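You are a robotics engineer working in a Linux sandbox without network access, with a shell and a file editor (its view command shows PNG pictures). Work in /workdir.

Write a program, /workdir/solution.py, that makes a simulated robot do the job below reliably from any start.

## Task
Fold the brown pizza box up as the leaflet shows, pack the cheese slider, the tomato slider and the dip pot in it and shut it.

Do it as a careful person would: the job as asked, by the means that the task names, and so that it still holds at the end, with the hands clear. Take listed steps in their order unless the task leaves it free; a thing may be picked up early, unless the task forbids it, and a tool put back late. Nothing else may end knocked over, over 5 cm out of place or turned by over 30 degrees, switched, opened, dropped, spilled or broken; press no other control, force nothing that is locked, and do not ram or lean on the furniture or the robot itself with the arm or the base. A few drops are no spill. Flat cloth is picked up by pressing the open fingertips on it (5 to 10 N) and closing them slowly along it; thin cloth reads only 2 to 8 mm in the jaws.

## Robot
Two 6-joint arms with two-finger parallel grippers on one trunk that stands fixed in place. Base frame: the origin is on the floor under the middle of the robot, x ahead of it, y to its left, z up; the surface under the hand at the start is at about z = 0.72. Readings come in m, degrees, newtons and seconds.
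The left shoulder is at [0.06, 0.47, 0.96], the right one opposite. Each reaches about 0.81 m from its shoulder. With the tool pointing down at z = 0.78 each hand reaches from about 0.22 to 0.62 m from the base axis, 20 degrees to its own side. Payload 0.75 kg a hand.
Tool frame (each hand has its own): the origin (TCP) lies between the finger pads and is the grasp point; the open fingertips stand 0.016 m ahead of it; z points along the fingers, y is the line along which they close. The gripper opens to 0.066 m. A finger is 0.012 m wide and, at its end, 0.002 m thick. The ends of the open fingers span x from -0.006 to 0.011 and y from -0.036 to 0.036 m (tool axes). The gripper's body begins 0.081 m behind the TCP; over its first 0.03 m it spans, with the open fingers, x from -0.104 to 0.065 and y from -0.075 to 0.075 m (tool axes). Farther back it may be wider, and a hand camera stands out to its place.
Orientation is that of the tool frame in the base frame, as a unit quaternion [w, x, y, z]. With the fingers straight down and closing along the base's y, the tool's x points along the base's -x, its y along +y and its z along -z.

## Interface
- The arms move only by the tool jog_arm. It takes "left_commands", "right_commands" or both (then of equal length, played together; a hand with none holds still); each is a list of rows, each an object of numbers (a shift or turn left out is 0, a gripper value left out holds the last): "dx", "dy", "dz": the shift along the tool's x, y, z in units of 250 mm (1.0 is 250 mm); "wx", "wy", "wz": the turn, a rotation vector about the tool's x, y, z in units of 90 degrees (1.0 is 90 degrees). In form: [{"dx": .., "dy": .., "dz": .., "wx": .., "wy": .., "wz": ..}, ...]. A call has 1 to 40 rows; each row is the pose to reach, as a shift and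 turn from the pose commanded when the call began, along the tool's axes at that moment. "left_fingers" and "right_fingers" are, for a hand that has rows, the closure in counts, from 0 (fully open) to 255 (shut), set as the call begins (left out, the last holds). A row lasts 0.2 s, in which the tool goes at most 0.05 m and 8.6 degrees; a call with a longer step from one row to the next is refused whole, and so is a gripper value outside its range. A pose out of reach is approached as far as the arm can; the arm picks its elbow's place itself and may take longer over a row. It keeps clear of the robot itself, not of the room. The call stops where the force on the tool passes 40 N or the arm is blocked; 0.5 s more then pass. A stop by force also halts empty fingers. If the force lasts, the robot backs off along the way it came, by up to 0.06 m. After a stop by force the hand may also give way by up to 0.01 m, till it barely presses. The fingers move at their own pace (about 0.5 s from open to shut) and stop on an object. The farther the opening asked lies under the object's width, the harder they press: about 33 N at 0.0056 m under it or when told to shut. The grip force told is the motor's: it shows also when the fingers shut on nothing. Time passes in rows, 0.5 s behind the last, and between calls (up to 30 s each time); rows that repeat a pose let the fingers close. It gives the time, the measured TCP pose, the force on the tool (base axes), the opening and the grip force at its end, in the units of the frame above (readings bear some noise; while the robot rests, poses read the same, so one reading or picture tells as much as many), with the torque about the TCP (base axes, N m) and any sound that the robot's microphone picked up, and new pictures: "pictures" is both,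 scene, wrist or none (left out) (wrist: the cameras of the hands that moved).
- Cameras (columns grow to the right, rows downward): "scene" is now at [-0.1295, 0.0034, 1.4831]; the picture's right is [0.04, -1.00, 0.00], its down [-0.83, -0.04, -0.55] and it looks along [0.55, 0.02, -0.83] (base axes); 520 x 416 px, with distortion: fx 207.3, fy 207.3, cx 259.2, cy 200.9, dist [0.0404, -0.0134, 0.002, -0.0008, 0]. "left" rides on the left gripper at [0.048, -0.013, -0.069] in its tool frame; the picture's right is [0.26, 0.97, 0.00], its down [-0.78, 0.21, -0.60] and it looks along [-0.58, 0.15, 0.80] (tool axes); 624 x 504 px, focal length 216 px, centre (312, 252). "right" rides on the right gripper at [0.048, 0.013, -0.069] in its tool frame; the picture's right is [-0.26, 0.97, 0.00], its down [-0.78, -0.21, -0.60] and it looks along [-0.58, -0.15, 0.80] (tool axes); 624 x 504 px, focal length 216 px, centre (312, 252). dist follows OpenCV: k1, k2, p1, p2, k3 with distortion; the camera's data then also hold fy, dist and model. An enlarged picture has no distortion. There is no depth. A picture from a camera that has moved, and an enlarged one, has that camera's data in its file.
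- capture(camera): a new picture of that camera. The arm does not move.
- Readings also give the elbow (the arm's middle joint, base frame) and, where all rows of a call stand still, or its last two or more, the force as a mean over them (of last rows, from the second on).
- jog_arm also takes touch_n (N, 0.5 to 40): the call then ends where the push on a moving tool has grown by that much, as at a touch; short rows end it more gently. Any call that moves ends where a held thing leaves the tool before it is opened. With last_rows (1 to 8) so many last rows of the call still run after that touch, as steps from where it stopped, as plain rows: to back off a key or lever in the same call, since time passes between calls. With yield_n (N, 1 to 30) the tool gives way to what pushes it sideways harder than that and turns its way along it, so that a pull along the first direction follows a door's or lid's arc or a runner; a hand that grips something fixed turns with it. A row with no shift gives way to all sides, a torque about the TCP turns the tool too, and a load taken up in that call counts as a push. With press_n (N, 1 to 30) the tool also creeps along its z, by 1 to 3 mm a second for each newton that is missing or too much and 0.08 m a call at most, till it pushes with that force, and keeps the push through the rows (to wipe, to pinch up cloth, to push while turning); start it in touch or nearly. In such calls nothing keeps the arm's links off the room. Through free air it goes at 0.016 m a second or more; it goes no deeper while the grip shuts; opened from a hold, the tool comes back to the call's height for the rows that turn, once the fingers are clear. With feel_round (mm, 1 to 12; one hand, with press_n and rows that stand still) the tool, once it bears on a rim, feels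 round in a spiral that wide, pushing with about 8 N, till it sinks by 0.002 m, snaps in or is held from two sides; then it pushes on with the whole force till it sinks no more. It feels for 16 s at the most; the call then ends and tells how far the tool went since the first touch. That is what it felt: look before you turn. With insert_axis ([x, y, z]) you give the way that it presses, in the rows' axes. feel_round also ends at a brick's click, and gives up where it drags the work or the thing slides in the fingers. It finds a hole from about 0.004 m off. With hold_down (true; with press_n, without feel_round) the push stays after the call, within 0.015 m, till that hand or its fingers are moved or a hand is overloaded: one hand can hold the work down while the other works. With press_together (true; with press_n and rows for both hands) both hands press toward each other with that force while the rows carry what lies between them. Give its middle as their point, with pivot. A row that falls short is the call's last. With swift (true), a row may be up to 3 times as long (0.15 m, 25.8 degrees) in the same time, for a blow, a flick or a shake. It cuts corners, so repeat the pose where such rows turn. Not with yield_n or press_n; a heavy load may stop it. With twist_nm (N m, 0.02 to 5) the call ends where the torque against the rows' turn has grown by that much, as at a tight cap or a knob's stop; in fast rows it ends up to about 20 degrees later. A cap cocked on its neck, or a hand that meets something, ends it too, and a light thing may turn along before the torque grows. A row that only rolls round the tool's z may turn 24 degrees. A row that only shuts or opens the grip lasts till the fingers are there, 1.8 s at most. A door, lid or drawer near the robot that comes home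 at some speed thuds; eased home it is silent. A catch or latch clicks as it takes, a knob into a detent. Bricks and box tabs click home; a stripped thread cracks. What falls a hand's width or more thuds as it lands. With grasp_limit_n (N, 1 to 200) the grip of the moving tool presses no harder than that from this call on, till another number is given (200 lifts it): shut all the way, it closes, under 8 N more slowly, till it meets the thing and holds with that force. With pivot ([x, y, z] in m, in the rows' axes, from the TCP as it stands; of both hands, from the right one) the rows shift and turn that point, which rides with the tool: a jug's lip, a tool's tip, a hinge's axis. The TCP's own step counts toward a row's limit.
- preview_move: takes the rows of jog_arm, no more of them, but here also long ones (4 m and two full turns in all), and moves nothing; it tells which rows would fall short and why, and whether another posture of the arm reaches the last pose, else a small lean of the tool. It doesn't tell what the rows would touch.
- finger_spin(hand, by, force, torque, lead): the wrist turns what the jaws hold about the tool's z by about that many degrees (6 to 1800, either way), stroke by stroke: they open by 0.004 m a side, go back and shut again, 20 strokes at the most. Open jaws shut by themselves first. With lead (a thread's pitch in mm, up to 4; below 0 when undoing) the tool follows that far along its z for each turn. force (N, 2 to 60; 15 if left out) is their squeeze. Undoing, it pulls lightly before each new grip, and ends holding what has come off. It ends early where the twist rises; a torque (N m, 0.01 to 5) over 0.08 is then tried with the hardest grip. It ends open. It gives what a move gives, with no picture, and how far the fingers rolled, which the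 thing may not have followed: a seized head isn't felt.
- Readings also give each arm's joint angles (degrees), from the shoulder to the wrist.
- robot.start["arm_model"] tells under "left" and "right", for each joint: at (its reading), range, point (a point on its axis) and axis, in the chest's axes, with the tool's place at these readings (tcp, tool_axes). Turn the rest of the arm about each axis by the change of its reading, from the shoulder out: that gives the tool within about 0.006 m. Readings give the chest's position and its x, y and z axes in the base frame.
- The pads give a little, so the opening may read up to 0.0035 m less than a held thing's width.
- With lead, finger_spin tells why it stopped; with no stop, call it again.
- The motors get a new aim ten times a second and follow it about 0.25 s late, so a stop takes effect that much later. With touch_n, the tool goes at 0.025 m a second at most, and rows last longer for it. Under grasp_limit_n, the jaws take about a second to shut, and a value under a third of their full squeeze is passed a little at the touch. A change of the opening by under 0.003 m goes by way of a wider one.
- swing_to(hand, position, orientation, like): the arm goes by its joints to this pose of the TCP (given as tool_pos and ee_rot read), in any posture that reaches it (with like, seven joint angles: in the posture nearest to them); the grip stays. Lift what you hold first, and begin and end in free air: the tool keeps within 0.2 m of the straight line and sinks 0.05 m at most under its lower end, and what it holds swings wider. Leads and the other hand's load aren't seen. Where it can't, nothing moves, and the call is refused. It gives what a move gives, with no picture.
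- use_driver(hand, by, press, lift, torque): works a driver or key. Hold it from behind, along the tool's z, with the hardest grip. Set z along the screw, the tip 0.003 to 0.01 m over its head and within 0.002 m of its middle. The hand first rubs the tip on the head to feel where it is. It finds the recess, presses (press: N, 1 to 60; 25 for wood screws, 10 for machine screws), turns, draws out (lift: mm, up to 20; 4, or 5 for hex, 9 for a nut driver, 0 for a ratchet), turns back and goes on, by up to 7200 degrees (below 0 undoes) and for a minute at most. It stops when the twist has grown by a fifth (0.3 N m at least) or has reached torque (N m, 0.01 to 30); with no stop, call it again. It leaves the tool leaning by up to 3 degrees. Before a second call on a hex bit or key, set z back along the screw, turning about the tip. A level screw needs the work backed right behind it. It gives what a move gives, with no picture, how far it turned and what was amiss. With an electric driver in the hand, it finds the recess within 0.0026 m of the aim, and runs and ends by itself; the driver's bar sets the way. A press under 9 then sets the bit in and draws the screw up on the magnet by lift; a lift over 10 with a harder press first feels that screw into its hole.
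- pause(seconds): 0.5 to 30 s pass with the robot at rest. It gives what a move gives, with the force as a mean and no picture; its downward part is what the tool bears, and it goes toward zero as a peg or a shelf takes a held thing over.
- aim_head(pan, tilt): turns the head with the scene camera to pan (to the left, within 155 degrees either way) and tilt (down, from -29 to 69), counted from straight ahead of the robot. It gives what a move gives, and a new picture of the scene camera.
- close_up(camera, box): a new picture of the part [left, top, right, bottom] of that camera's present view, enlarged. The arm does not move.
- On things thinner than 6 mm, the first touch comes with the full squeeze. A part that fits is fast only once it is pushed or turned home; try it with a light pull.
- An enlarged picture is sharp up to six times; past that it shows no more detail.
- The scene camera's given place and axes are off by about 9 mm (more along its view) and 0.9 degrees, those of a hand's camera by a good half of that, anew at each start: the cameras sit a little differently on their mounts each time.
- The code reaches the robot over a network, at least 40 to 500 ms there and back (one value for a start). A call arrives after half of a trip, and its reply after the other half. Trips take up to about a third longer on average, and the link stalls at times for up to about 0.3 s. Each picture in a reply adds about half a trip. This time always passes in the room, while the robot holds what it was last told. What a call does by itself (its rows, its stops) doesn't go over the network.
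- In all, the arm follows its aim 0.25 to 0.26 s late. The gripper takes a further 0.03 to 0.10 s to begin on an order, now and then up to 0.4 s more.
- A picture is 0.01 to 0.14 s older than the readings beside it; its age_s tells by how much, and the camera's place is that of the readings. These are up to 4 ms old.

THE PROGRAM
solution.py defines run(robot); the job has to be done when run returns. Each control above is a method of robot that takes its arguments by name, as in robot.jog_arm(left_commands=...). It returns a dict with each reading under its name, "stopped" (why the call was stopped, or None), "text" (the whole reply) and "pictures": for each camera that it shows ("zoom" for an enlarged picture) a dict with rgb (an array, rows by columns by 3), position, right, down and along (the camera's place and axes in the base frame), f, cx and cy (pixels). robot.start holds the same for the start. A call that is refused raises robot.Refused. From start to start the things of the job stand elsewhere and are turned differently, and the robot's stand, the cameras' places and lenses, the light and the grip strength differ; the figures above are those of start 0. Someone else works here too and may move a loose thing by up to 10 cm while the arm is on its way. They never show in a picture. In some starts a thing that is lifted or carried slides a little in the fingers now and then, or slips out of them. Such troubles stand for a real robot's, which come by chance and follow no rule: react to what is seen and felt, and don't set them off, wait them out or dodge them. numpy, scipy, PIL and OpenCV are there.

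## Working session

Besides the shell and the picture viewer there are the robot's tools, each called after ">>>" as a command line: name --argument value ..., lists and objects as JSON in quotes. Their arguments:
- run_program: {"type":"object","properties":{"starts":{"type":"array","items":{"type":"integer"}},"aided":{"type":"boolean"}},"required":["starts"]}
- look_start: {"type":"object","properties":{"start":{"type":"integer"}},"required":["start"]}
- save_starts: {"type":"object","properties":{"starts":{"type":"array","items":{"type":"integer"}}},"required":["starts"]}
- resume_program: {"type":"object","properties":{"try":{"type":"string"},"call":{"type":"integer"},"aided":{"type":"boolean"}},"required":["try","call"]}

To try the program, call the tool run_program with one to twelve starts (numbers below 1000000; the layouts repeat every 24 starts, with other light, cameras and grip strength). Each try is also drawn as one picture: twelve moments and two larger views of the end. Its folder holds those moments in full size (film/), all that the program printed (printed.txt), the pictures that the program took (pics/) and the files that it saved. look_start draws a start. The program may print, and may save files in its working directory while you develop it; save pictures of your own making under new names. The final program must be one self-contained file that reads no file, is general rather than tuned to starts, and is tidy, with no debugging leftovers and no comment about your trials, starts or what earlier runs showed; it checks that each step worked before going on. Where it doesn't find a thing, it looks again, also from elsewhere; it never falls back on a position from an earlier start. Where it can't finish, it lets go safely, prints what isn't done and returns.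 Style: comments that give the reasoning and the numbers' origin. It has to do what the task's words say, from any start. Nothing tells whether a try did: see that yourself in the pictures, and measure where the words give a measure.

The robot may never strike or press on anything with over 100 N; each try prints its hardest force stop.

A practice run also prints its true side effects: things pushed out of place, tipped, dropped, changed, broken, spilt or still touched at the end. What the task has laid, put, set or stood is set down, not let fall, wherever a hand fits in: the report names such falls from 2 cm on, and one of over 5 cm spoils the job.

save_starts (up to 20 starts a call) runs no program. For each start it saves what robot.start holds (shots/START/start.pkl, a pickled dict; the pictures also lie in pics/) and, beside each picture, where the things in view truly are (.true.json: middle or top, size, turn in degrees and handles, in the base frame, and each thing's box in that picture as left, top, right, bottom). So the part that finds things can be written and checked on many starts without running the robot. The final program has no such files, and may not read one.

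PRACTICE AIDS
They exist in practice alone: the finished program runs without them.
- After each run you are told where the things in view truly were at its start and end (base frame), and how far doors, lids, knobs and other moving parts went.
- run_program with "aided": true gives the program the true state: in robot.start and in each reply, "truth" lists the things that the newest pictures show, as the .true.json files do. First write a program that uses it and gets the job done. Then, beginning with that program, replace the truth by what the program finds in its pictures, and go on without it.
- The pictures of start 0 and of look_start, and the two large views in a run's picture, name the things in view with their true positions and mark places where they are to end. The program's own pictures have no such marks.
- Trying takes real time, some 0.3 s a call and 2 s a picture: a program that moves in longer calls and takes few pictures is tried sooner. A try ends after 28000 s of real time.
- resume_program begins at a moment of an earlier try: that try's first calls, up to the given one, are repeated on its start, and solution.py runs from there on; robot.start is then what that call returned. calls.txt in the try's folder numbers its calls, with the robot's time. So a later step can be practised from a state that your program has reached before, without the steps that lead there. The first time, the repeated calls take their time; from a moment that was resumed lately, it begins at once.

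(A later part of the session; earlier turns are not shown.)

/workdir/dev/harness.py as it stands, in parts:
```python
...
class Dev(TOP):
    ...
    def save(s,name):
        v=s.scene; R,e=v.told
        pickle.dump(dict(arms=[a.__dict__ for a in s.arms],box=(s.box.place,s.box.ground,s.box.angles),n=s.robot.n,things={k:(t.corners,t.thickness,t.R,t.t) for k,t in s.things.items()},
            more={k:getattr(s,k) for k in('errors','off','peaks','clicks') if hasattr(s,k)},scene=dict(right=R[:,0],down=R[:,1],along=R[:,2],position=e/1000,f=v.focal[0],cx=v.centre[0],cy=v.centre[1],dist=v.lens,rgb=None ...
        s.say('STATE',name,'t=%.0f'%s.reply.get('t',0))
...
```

View /tmp/ends_a.png

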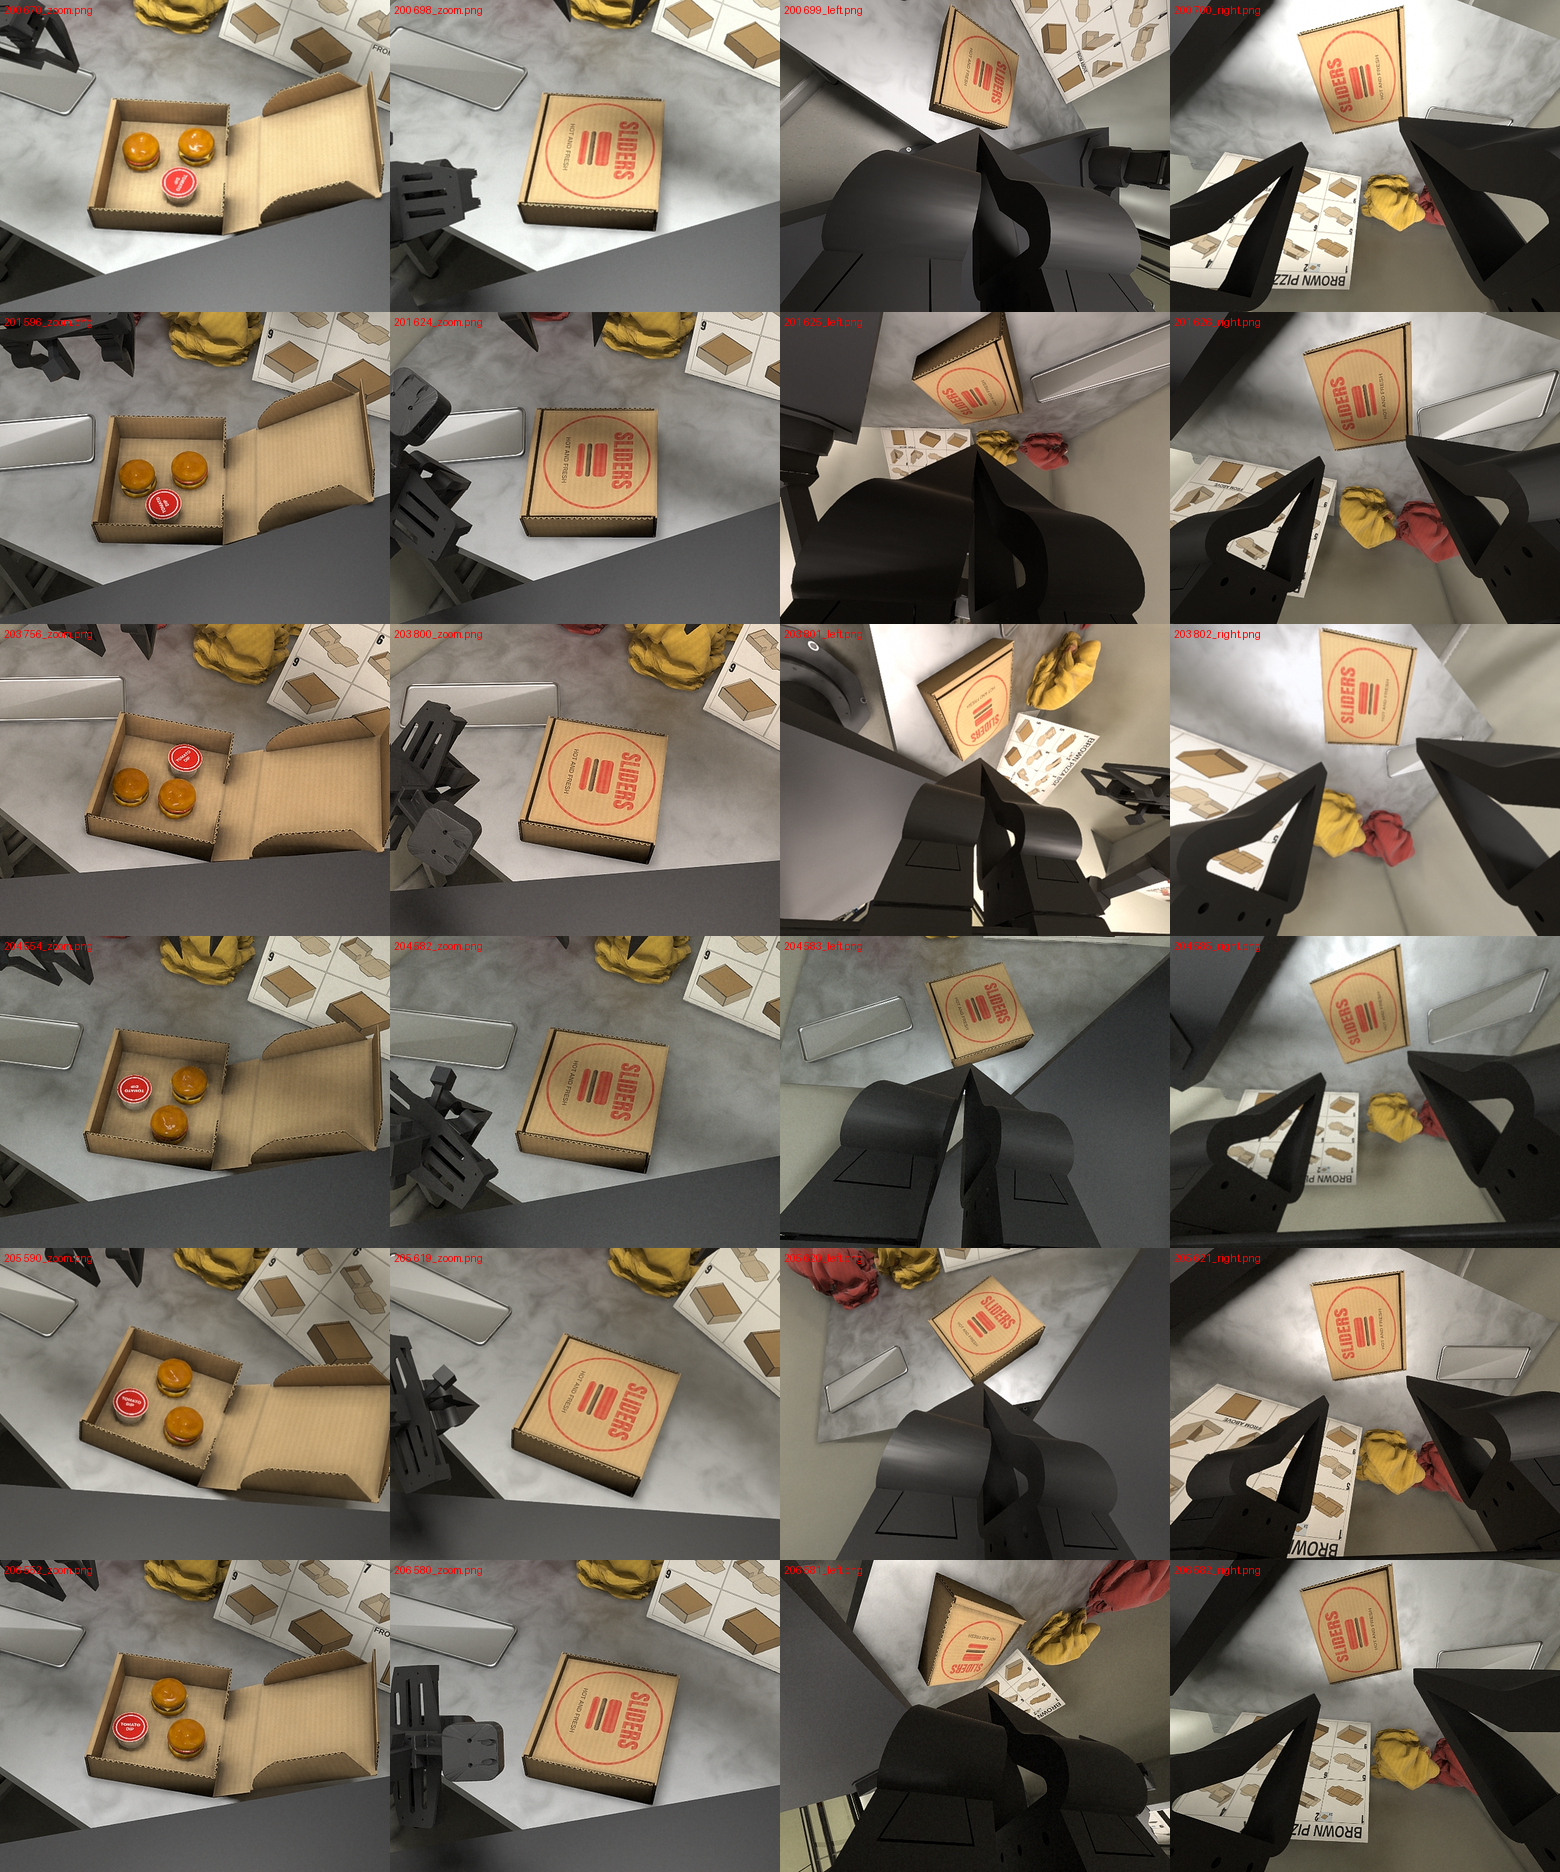

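View /tmp/ends_b.png

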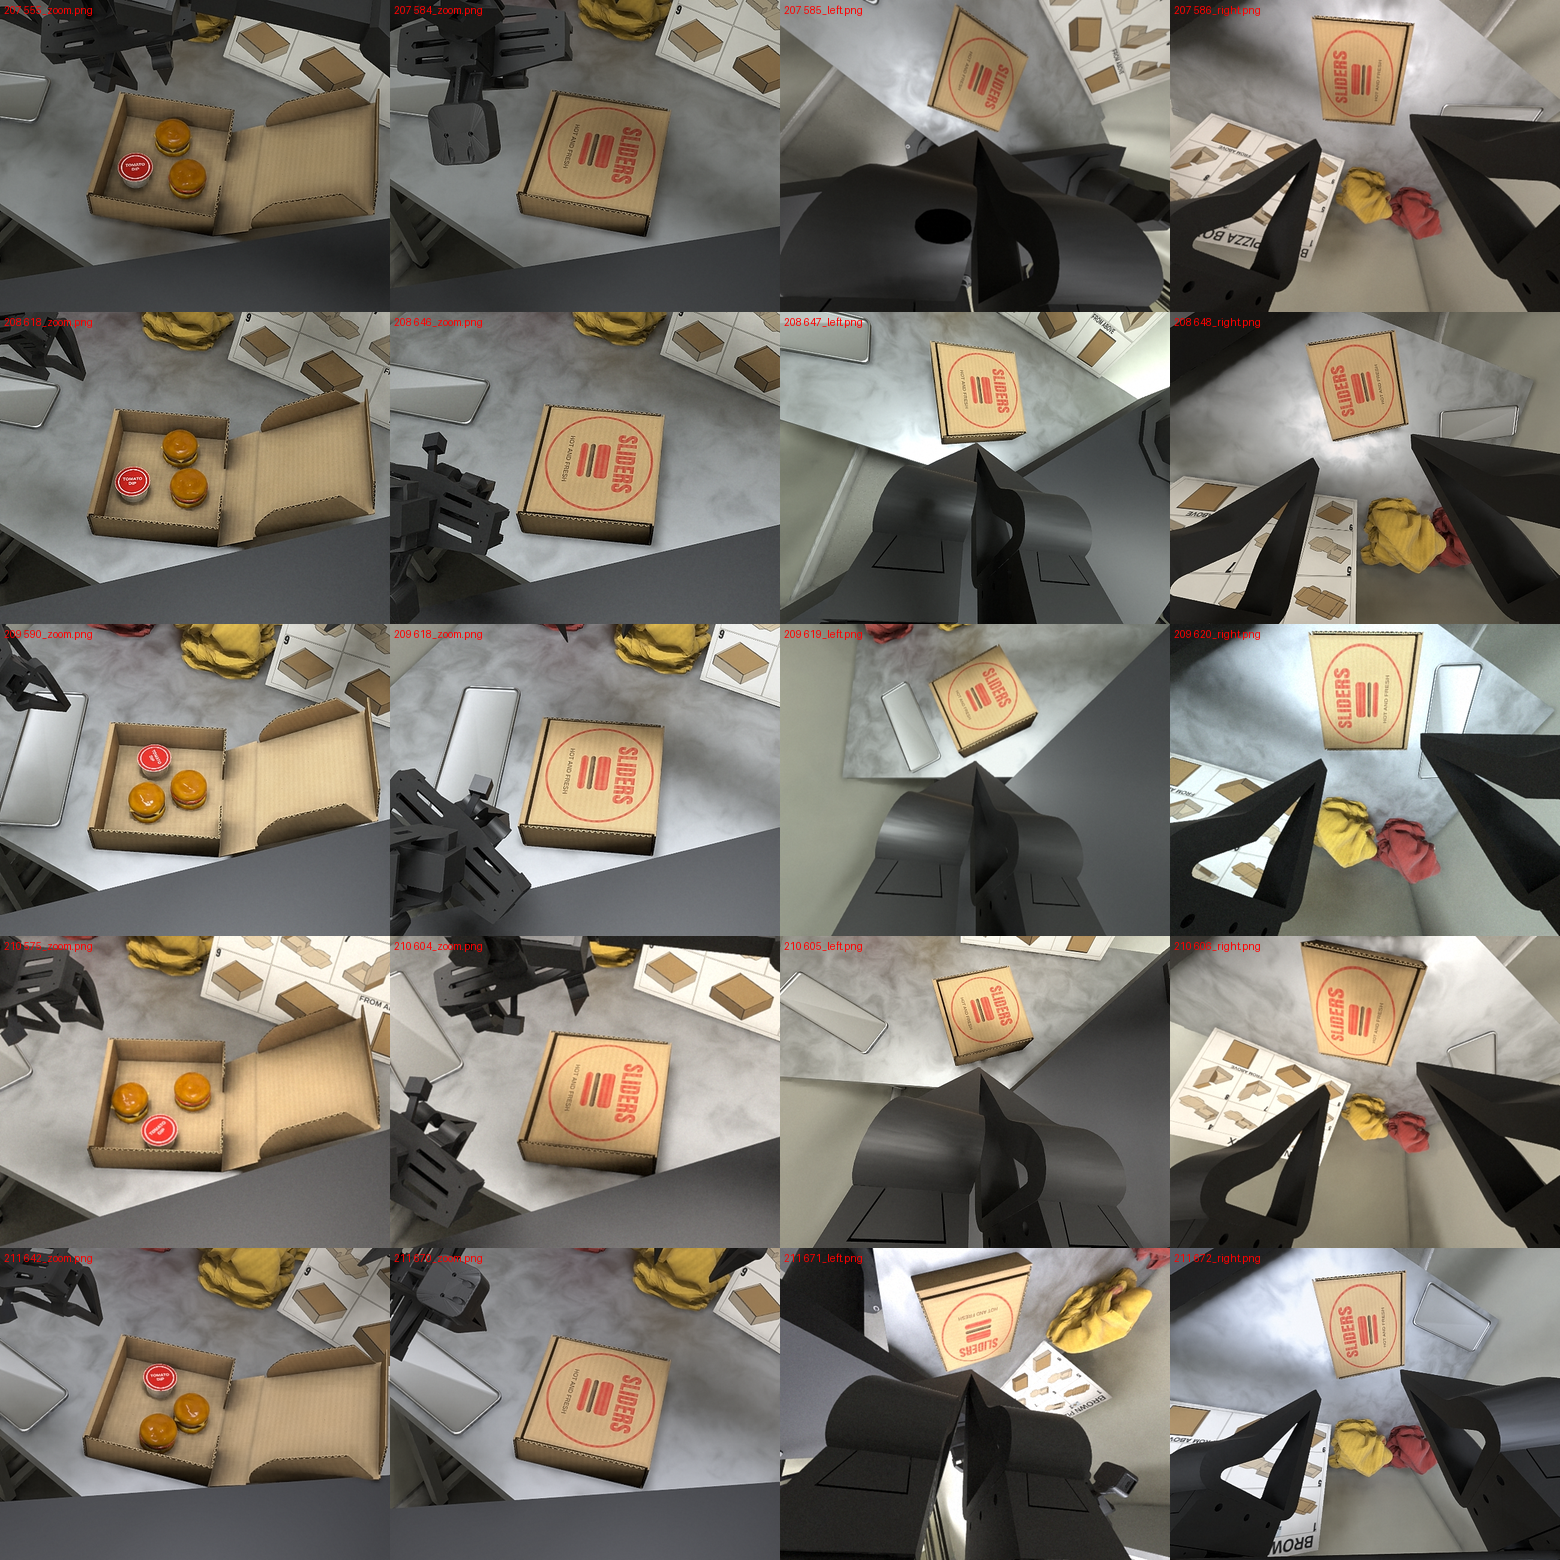

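```bash
cd /workdir/src; cat d_motion.py
```

```text
# ---------------------------------------------------------------- moving

Plan = namedtuple('Plan', 'score arm R index tips q balls')


def tilted(toward, lean, side, roll=0.0):
    """Tool axes with the wrist leaning 'toward' and to the left of that; at roll 0 the jaws close that way."""
    across = np.cross(UP, toward)
    z = -unit(UP + np.multiply.outer(np.tan(np.radians(lean)), toward)
              + np.multiply.outer(np.tan(np.radians(side)), across))
    return frame(z, np.cross(z, across)) @ rot(2, np.radians(roll))


def resting_height(R):
    """How far above a level surface the middle of the tilted 10 x 4 mm tip is when it touches."""
    return 4.9 * abs(R[..., 2, 0]) + 2 * abs(R[..., 2, 1])


class Mover:
    """Plays paths on the robot and finds paths that keep clear of the room and the other arm."""

    def __init__(self, robot):
        self.robot = robot
        self.left, self.right = self.arms = Arm('left'), Arm('right')
        self.rng = np.random.default_rng(0)
        self.box = None
        self.things = {}        # everything on the table but the box, as slabs
        self.clicks = 0
        self.shy = 0.0          # how much farther from the robot the box has to be for the present step
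        self.take(robot.start)
        for arm in self.arms:
            arm.q, arm.sent = arm.measured(), self.tool_reading(arm)

    def other(self, arm):
        return self.right if arm is self.left else self.left

    def tool_reading(self, arm):
        w, x, y, z = self.reply[arm.name + '_ee_rot']
        return np.array(self.reply[arm.name + '_tool_pos']) * 1000, Rotation.from_quat([x, y, z, w]).as_matrix()

    def opening(self, arm):
        return self.reply[arm.name + '_finger_gap'] * 1000

    def felt(self, arm):
        return norm(self.reply[arm.name + '_wrist_force'])

    def take(self, reply):
        """Note a reply. Joint readings are rounded to 0.1 degrees, so the finer tool reading sharpens them."""
        self.reply = reply
        self.clicks += sum(line.count('click') for line in re.findall(r'^heard:.*', reply['text'], re.M))
        for arm in self.arms:
            q = np.radians(np.delete(reply[arm.name + '_joint angles'], 2)) * arm.signs
            p, R = self.tool_reading(arm)
            axes, points, tip, R_joints = chain(arm.shoulder, q)
            tcp = tip - R_joints @ TIP
            rates = np.r_[np.cross(axes, tcp - points).T / 0.1, axes.T / 0.0012, np.eye(6) / 0.0005]
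            misses = np.r_[(p - tcp) / 0.1, turn_vector(R @ R_joints.T) / 0.0012, np.zeros(6)]
            arm.read = q + np.linalg.lstsq(rates, misses, rcond=None)[0]
        return reply

    def play(self, paths, gaps=None, **options):
        """Run lists of (posture, force), one row each, on one or both arms."""
        count = max(len(path) for path in paths.values())
        poses = {}
        for arm, path in paths.items():
            poses[arm] = []
            for q, force in path + path[-1:] * (count - len(path)):
                axes, points, tip, _ = chain(arm.shoulder, q)
                # Friction acts against the way each joint goes; a growing push sinks in by 0.25 mm a newton.
                sink = 0.25 * force * max(1 - norm(arm.force) / max(norm(force), 1e-6), 0)
                shift = q - arm.q + np.linalg.solve(np.c_[np.cross(axes, tip - points), axes].T, np.r_[sink, 0, 0, 0])
                arm.sliding = np.clip(arm.sliding + shift / np.radians(0.08), -1, 1)
                arm.q, arm.force = q, force
                poses[arm].append(arm.command_for(q, force))
        for arm, gap in (gaps or {}).items():
            arm.gap = gap
            options[arm.name + '_fingers'] = finger_counts(gap)
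        slides = 0
        while poses[arm]:
            poses = {arm: seq[1:] for arm, seq in self.legal_rows(poses).items()}
            for arm, seq in poses.items():
                p0, R0 = arm.sent
                options[arm.name + '_commands'] = [
                    dict(zip(('dx', 'dy', 'dz', 'wx', 'wy', 'wz'),
                             np.r_[(p - p0) @ R0 / 250, turn_vector(R0.T @ R) / (np.pi / 2)].tolist()))
                    for p, R in seq[:40]]
            try:
                stopped = self.take(self.robot.jog_arm(**options))['stopped']
            except self.robot.Refused as refusal:
                for arm in paths:
                    arm.force = NO_FORCE
                    arm.q = arm.measured()
                raise Miss(str(refusal)) from refusal
            for arm, seq in poses.items():
                arm.sent = self.tool_reading(arm) if stopped else seq[:40][-1]
            # Open jaws that slide off a panel are taken for a lost hold; that is no reason to stop.
            slid = re.search(r'row (\d+) \((\w+) hand\): the held thing left', stopped or '')
            if stopped and not (slid and not getattr(self, slid[2]).holding):
                for arm in paths:
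                    arm.q, arm.force = arm.measured(), NO_FORCE
                raise Miss(stopped)
            slides += bool(slid)
            poses = {arm: seq[int(slid[1]) - (slides < 4) if slid else 40:] for arm, seq in poses.items()}
            for arm in paths:
                if f'{arm.name} hand out of reach' in self.reply['text'] and not poses[arm] and (
                        norm(arm.pose(arm.measured())[0] - arm.pose()[0]) > 9 + norm(arm.force)):
                    self.settle(arm)
                    self.shy += 8 * ("would meet the robot's body" in self.reply['text'])
                    raise Miss(f'the {arm.name} hand fell short')

    @staticmethod
    def legal_rows(poses):
        """The last commanded pose and these, with more between where a row would pass 50 mm or 8.6 degrees."""
        rows = {arm: [arm.sent] for arm in poses}
        for goals in zip(*poses.values()):
            steps = [(seq[-1], p - seq[-1][0], turn_vector(seq[-1][1].T @ R))
                     for seq, (p, R) in zip(rows.values(), goals)]
            parts = int(max(max(norm(d) / 48, np.degrees(norm(w)) / 8.4) for _, d, w in steps)) + 1
            for seq, ((p, R), d, w) in zip(rows.values(), steps):
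                seq += [(p + d * i / parts, R @ turn(w * i / parts)) for i in range(1, parts + 1)]
        return rows

    def straight(self, arm, ways):
        """Rows that take the tip through the ways in straight lines."""
        (tip, R), force, rows = arm.pose(), arm.force, []
        for way in ways:
            w = turn_vector(R.T @ way.R)
            count = max(1, int(np.ceil(max(norm(way.tip - tip) / way.step, np.degrees(norm(w)) / 6,
                                           norm(way.force - force) / 6) - 1e-6)))
            for f in np.arange(1, count + 1) / count:
                q = arm.solve(tip + (way.tip - tip) * f, R @ turn(w * f))
                if joint_room(q) < -9 or abs(q - (rows[-1][0] if rows else arm.q)).max() > 1:
                    raise Miss(f'the {arm.name} arm cannot follow its path')
                rows.append((q, force + (way.force - force) * f))
            tip, R, force = way.tip, way.R, way.force
        return rows

    def move(self, arm, *ways, gap=None, rest=0, **options):
        """Move one hand. If the other presses on the box, it leans against up to half of the sideways push."""
        rows = self.straight(arm, ways or [Way(*arm.pose(), arm.force)])
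        paths = {arm: rows + rows[-1:] * rest}
        holder = self.other(arm)
        if holder.force[2] < 0 and any(force.any() for _, force in rows):
            leans = [-force[:2] * holder.brace / max(norm(force[:2]), 2 * holder.brace) for _, force in rows]
            paths[holder] = [(holder.q, np.r_[lean, holder.force[2]]) for lean in leans]
        self.play(paths, None if gap is None else {arm: gap}, **options)

    def settle(self, arm):
        """In free air: put what the arm is off its aim into the next commands."""
        arm.q = arm.measured()
        arm.sent = arm.command_for(arm.q, arm.force)

    def room(self):
        return [PLATE, *self.things.values()]

    def rate(self, arm, R, tips, gap, boxes, touched=(), cost=0.0, keep=30):
        """The best of many strokes, whose tip passes tips[:, k] with axes R or R[:, k] while the box is boxes[k].

        The fingers may touch the named panels and come down to the table; all else should stay 25 mm off.
        """
        q = arm.solve(tips, R if R.ndim == 4 else R[:, None])
        room = joint_room(q).min(1)
        smooth = abs(np.diff(q, axis=1, prepend=q[:, :1])).max((1, 2)) < 2.2
        index = np.flatnonzero((room > 0) & smooth)
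        q, cost = q[index], np.broadcast_to(cost, len(R))[index]
        balls = arm.balls(q, gap)
        clear = np.minimum(clearance(balls, self.room()), clearance(balls, [TABLE_TOP], FINGER_COUNT)).min(1)
        near = clear < 45
        clear[near] = np.minimum(clear[near], arm.off_plate(q[near], gap).min(1))
        for k, box in enumerate(boxes):
            at = balls[:, min(k, q.shape[1] - 1)]
            clear = np.minimum(clear, clearance(at, box.solids(), FINGER_COUNT))
            clear = np.minimum(clear, clearance(at, box.solids(*touched), 2) + 10)
        score = (np.minimum(clear, 25) + 3 * np.minimum(clear - 10, 0) + 0.5 * np.minimum(room[index], 15)
                 - cost - 1.5 * abs(q[:, 0] - arm.q).max(1))
        return [Plan(score[i], arm, R[index[i]], index[i], tips[index[i]], q[i], balls[i])
                for i in np.argsort(-score)[:keep] if clear[i] > 3]

    @staticmethod
    def pair(first, second):
        """The best two plans, one of each list, that also keep the arms apart: score and both plans."""
        best = -np.inf, None, None
        scores, balls = np.array([b.score for b in second]), np.array([b.balls for b in second], np.float32)
        for a in first if second else ():
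            hopeful = np.flatnonzero(a.score + scores + 30 > best[0])
            if len(hopeful):
                apart = arm_to_arm(a.balls.astype(np.float32), balls[hopeful, :, None]).min((1, 2))
                total = a.score + scores[hopeful] + np.minimum(apart, 30) + 3 * np.minimum(apart - 15, 0)
                total[apart < 6] = -np.inf
                if total.max() > best[0]:
                    best = total.max(), a, second[hopeful[total.argmax()]]
        return best

    def free_space(self, arm, q, gap):
        balls = arm.balls(q, gap)
        solids = self.room() + [TABLE_TOP] + (self.box.solids() if self.box else [])
        return np.minimum(clearance(balls, solids), arm_to_arm(balls, self.other(arm).balls()) - 5)

    def route(self, arm, goal, gap):
        """Postures from here to the goal with straight, free joint moves between them; None if none is found."""
        nodes = [arm.q, goal]
        for q in (arm.q, goal):
            tip, R = arm.pose(q)
            home = unit((arm.shoulder - tip) * [1, 1, 0])
            nodes += [arm.solve(tip + shift, R) for d in (25, 60, 130)
                      for shift in (UP * d, -R[:, 2] * d, (UP + home) * d)]
            spread = tip + UP * 130 + home * 60 + self.rng.normal(0, 70, (25, 3))
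            nodes += list(arm.solve(spread, Rotation.from_rotvec(self.rng.normal(0, 0.3, (25, 3))).as_matrix() @ R))
        nodes = np.array(nodes[:2] + [q for q in nodes[2:] if joint_room(q) > 0])
        tips, space = arm.pose(nodes)[0], self.free_space(arm, nodes, gap)

        def length(i, j):
            return max(norm(tips[i] - tips[j]) / 45, np.degrees(abs(nodes[i] - nodes[j]).max()) / 8)

        def free(i, j):
            f = np.linspace(0, 1, int(3 * length(i, j)) + 3)
            wanted = np.minimum(20, np.minimum(space[i] + 12 * f * length(i, j) / 4,
                                               space[j] + 12 * (1 - f) * length(i, j) / 4) - 2)
            return (self.free_space(arm, nodes[i] + f[:, None] * (nodes[j] - nodes[i]), gap) > wanted).all()

        queue, done = [(0.0, 0.0, [0])], set()
        while queue:
            _, so_far, path = heapq.heappop(queue)
            if path[-1] in done or (len(path) > 1 and not free(*path[-2:])):
                continue
            if path[-1] == 1:
                return nodes[path]
            done.add(path[-1])
            for j in range(len(nodes)):
                if j not in done and (j == 1 or space[j] > 15):
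                    total = so_far + length(path[-1], j) + 1
                    heapq.heappush(queue, (total + length(j, 1), total, path + [j]))
        return None

    def fly(self, arm, tip, R, gap=None, **options):
        """Take a free hand to a pose, sending the other one out of the way if it has to."""
        goal = arm.solve(tip, R)
        if joint_room(goal) < -9:
            raise Miss(f'a place is out of reach of the {arm.name} arm')
        other, widest = self.other(arm), max(arm.gap, gap or 0)
        crowded = arm_to_arm(arm.balls(goal, widest), other.balls()) < 30 and not other.force.any()
        postures = None if crowded else self.route(arm, goal, widest)
        if postures is None and not other.force.any() and norm(other.pose()[0] - self.parking(other)) > 30:
            self.park(other)
        if postures is None:
            postures = self.route(arm, goal, widest)
        if postures is None:
            raise Miss(f'no free way for the {arm.name} arm')
        rows = []
        for a, b in zip(postures, postures[1:]):
            tips, axes = arm.pose(a + np.linspace(0, 1, 11)[:, None] * (b - a))
            turns = np.degrees(norm(turn_vector(np.swapaxes(axes[:-1], 1, 2) @ axes[1:])))
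            count = int(10 * max(norm(np.diff(tips, axis=0)).max() / 40, turns.max() / 7.5)) + 1
            rows += [(a + (b - a) * f, NO_FORCE) for f in np.r_[np.arange(1, count + 1) / count, 1]]
        self.play({arm: rows}, None if gap is None else {arm: gap}, **options)
        self.settle(arm)

    @staticmethod
    def parking(arm):
        """Well above the table and off to the arm's own side."""
        return np.array([300.0, arm.shoulder[1] * 0.75, 1060.0])

    def park(self, arm):
        R = tilted(np.array([0.0, 1.0, 0.0]), np.zeros(12), np.zeros(12), np.arange(12) * 30.0)
        tips = np.broadcast_to(self.parking(arm), (12, 1, 3))
        self.fly(arm, self.parking(arm), self.rate(arm, R, tips, arm.gap, [])[0].R)
```

```bash
cd /workdir; cat dev/t1.py; cat dev/mk.py; ls dev; cd runs/060_start203; python3 - <<'E'
from PIL import Image, ImageDraw
fs=['pics/762_zoom.png','pics/774_zoom.png','pics/775_left.png','pics/776_right.png']
W=390;H=312
im=Image.new('RGB',(W*4,H))
for i,f in enumerate(fs):
    a=Image.open(f).convert('RGB').resize((W,H)); ImageDraw.Draw(a).text((4,4),f,fill=(255,0,0))
    im.paste(a,((i%4)*W,(i//4)*H))
im.save('/tmp/m.png')
E
sed -n 695,722p calls.txt | tr '\n' ';'
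```

```text
def test(d):
    d.rescue=False
    if not STATE: d.begin()
    else: d.look()
    A=lambda k:d.box.angles[k]
    if A('front wall')<80:
        if A('back ear+')<30: d.fold_sides()
        if A('front wall')<8: d.fold_ears()
        d.fold_front()
    if A('wing+')<80 or d.box.ground=='lid':
        d.fold_back()
        d.fold_lid(); d.stand()
    d.pack(); d.shut(); d.stand_clear()
import sys,glob,pickle,base64,re
# mk.py test.py [state.pkl ...]
s=''.join(open(f).read() for f in sorted(glob.glob('/workdir/src/[a-y]_*.py')))
top=re.findall(r'^class (\w+)\((?:Watcher|Folder|Packer|Closer|Mover|Tracker|Finder)\)',s,re.M)[-1]
s+=f'TOP={top}\n'+open('/workdir/dev/harness.py').read()+open(sys.argv[1]).read()
if len(sys.argv)>2:
    stub=pickle.load(open('/workdir/shots/1/start.pkl','rb')); stub.pop('arm_model'); stub['text']=''
    for p in stub['pictures'].values(): p['rgb']=None
    S=[dict(pickle.load(open(f,'rb')),stub=stub) for f in sys.argv[2:]]
    s+="\nimport base64\nSTATE=pickle.loads(base64.b64decode('%s'))\n"%base64.b64encode(pickle.dumps(S)).decode(); print('resume call',[st['n'] for st in S])
else: s+='\nSTATE=None\n'
open('/workdir/solution.py','w').write(s)
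build.py
cal1.py
cal2.py
cal3.py
core1.py
core2.py
crash.py
dry.py
e1.py
e2.py
e3.py
e4.py
e5.py
e6.py
e7.py
e8.py
feas.py
fing.py
fit0.py
fr.py
geo1.py
geo2.py
geo3.py
harness.py
kin.py
lay.py
layouts.pkl
lib0.py
load.py
mk.py
mont.py
rec.py
shot.py
stiff.py
t1.py
t2.py
t3.py
t4.py
t5.py
t6.py
v1.py
vis0.py
695 1487.5 s close_up;696 1487.7 s capture;697 1487.8 s capture;698 1488.7 s close_up;699 1492.7 s jog_arm;700 1493.7 s jog_arm;701 1493.8 s close_up;702 1495.9 s jog_arm;703 1499.0 s jog_arm;704 1500.0 s jog_arm;705 1501.2 s jog_arm;706 1509.9 s jog_arm;707 1511.1 s jog_arm;708 1512.7 s jog_arm;709 1514.3 s jog_arm;710 1515.5 s jog_arm;711 1517.8 s jog_arm;712 1520.4 s jog_arm;713 1520.5 s close_up;714 1520.7 s capture;715 1520.8 s capture;716 1528.1 s jog_arm;717 1529.1 s jog_arm;718 1529.2 s close_up;719 1531.4 s jog_arm;720 1533.0 s jog_arm;721 1534.0 s jog_arm;722 1535.2 s jog_arm;
```

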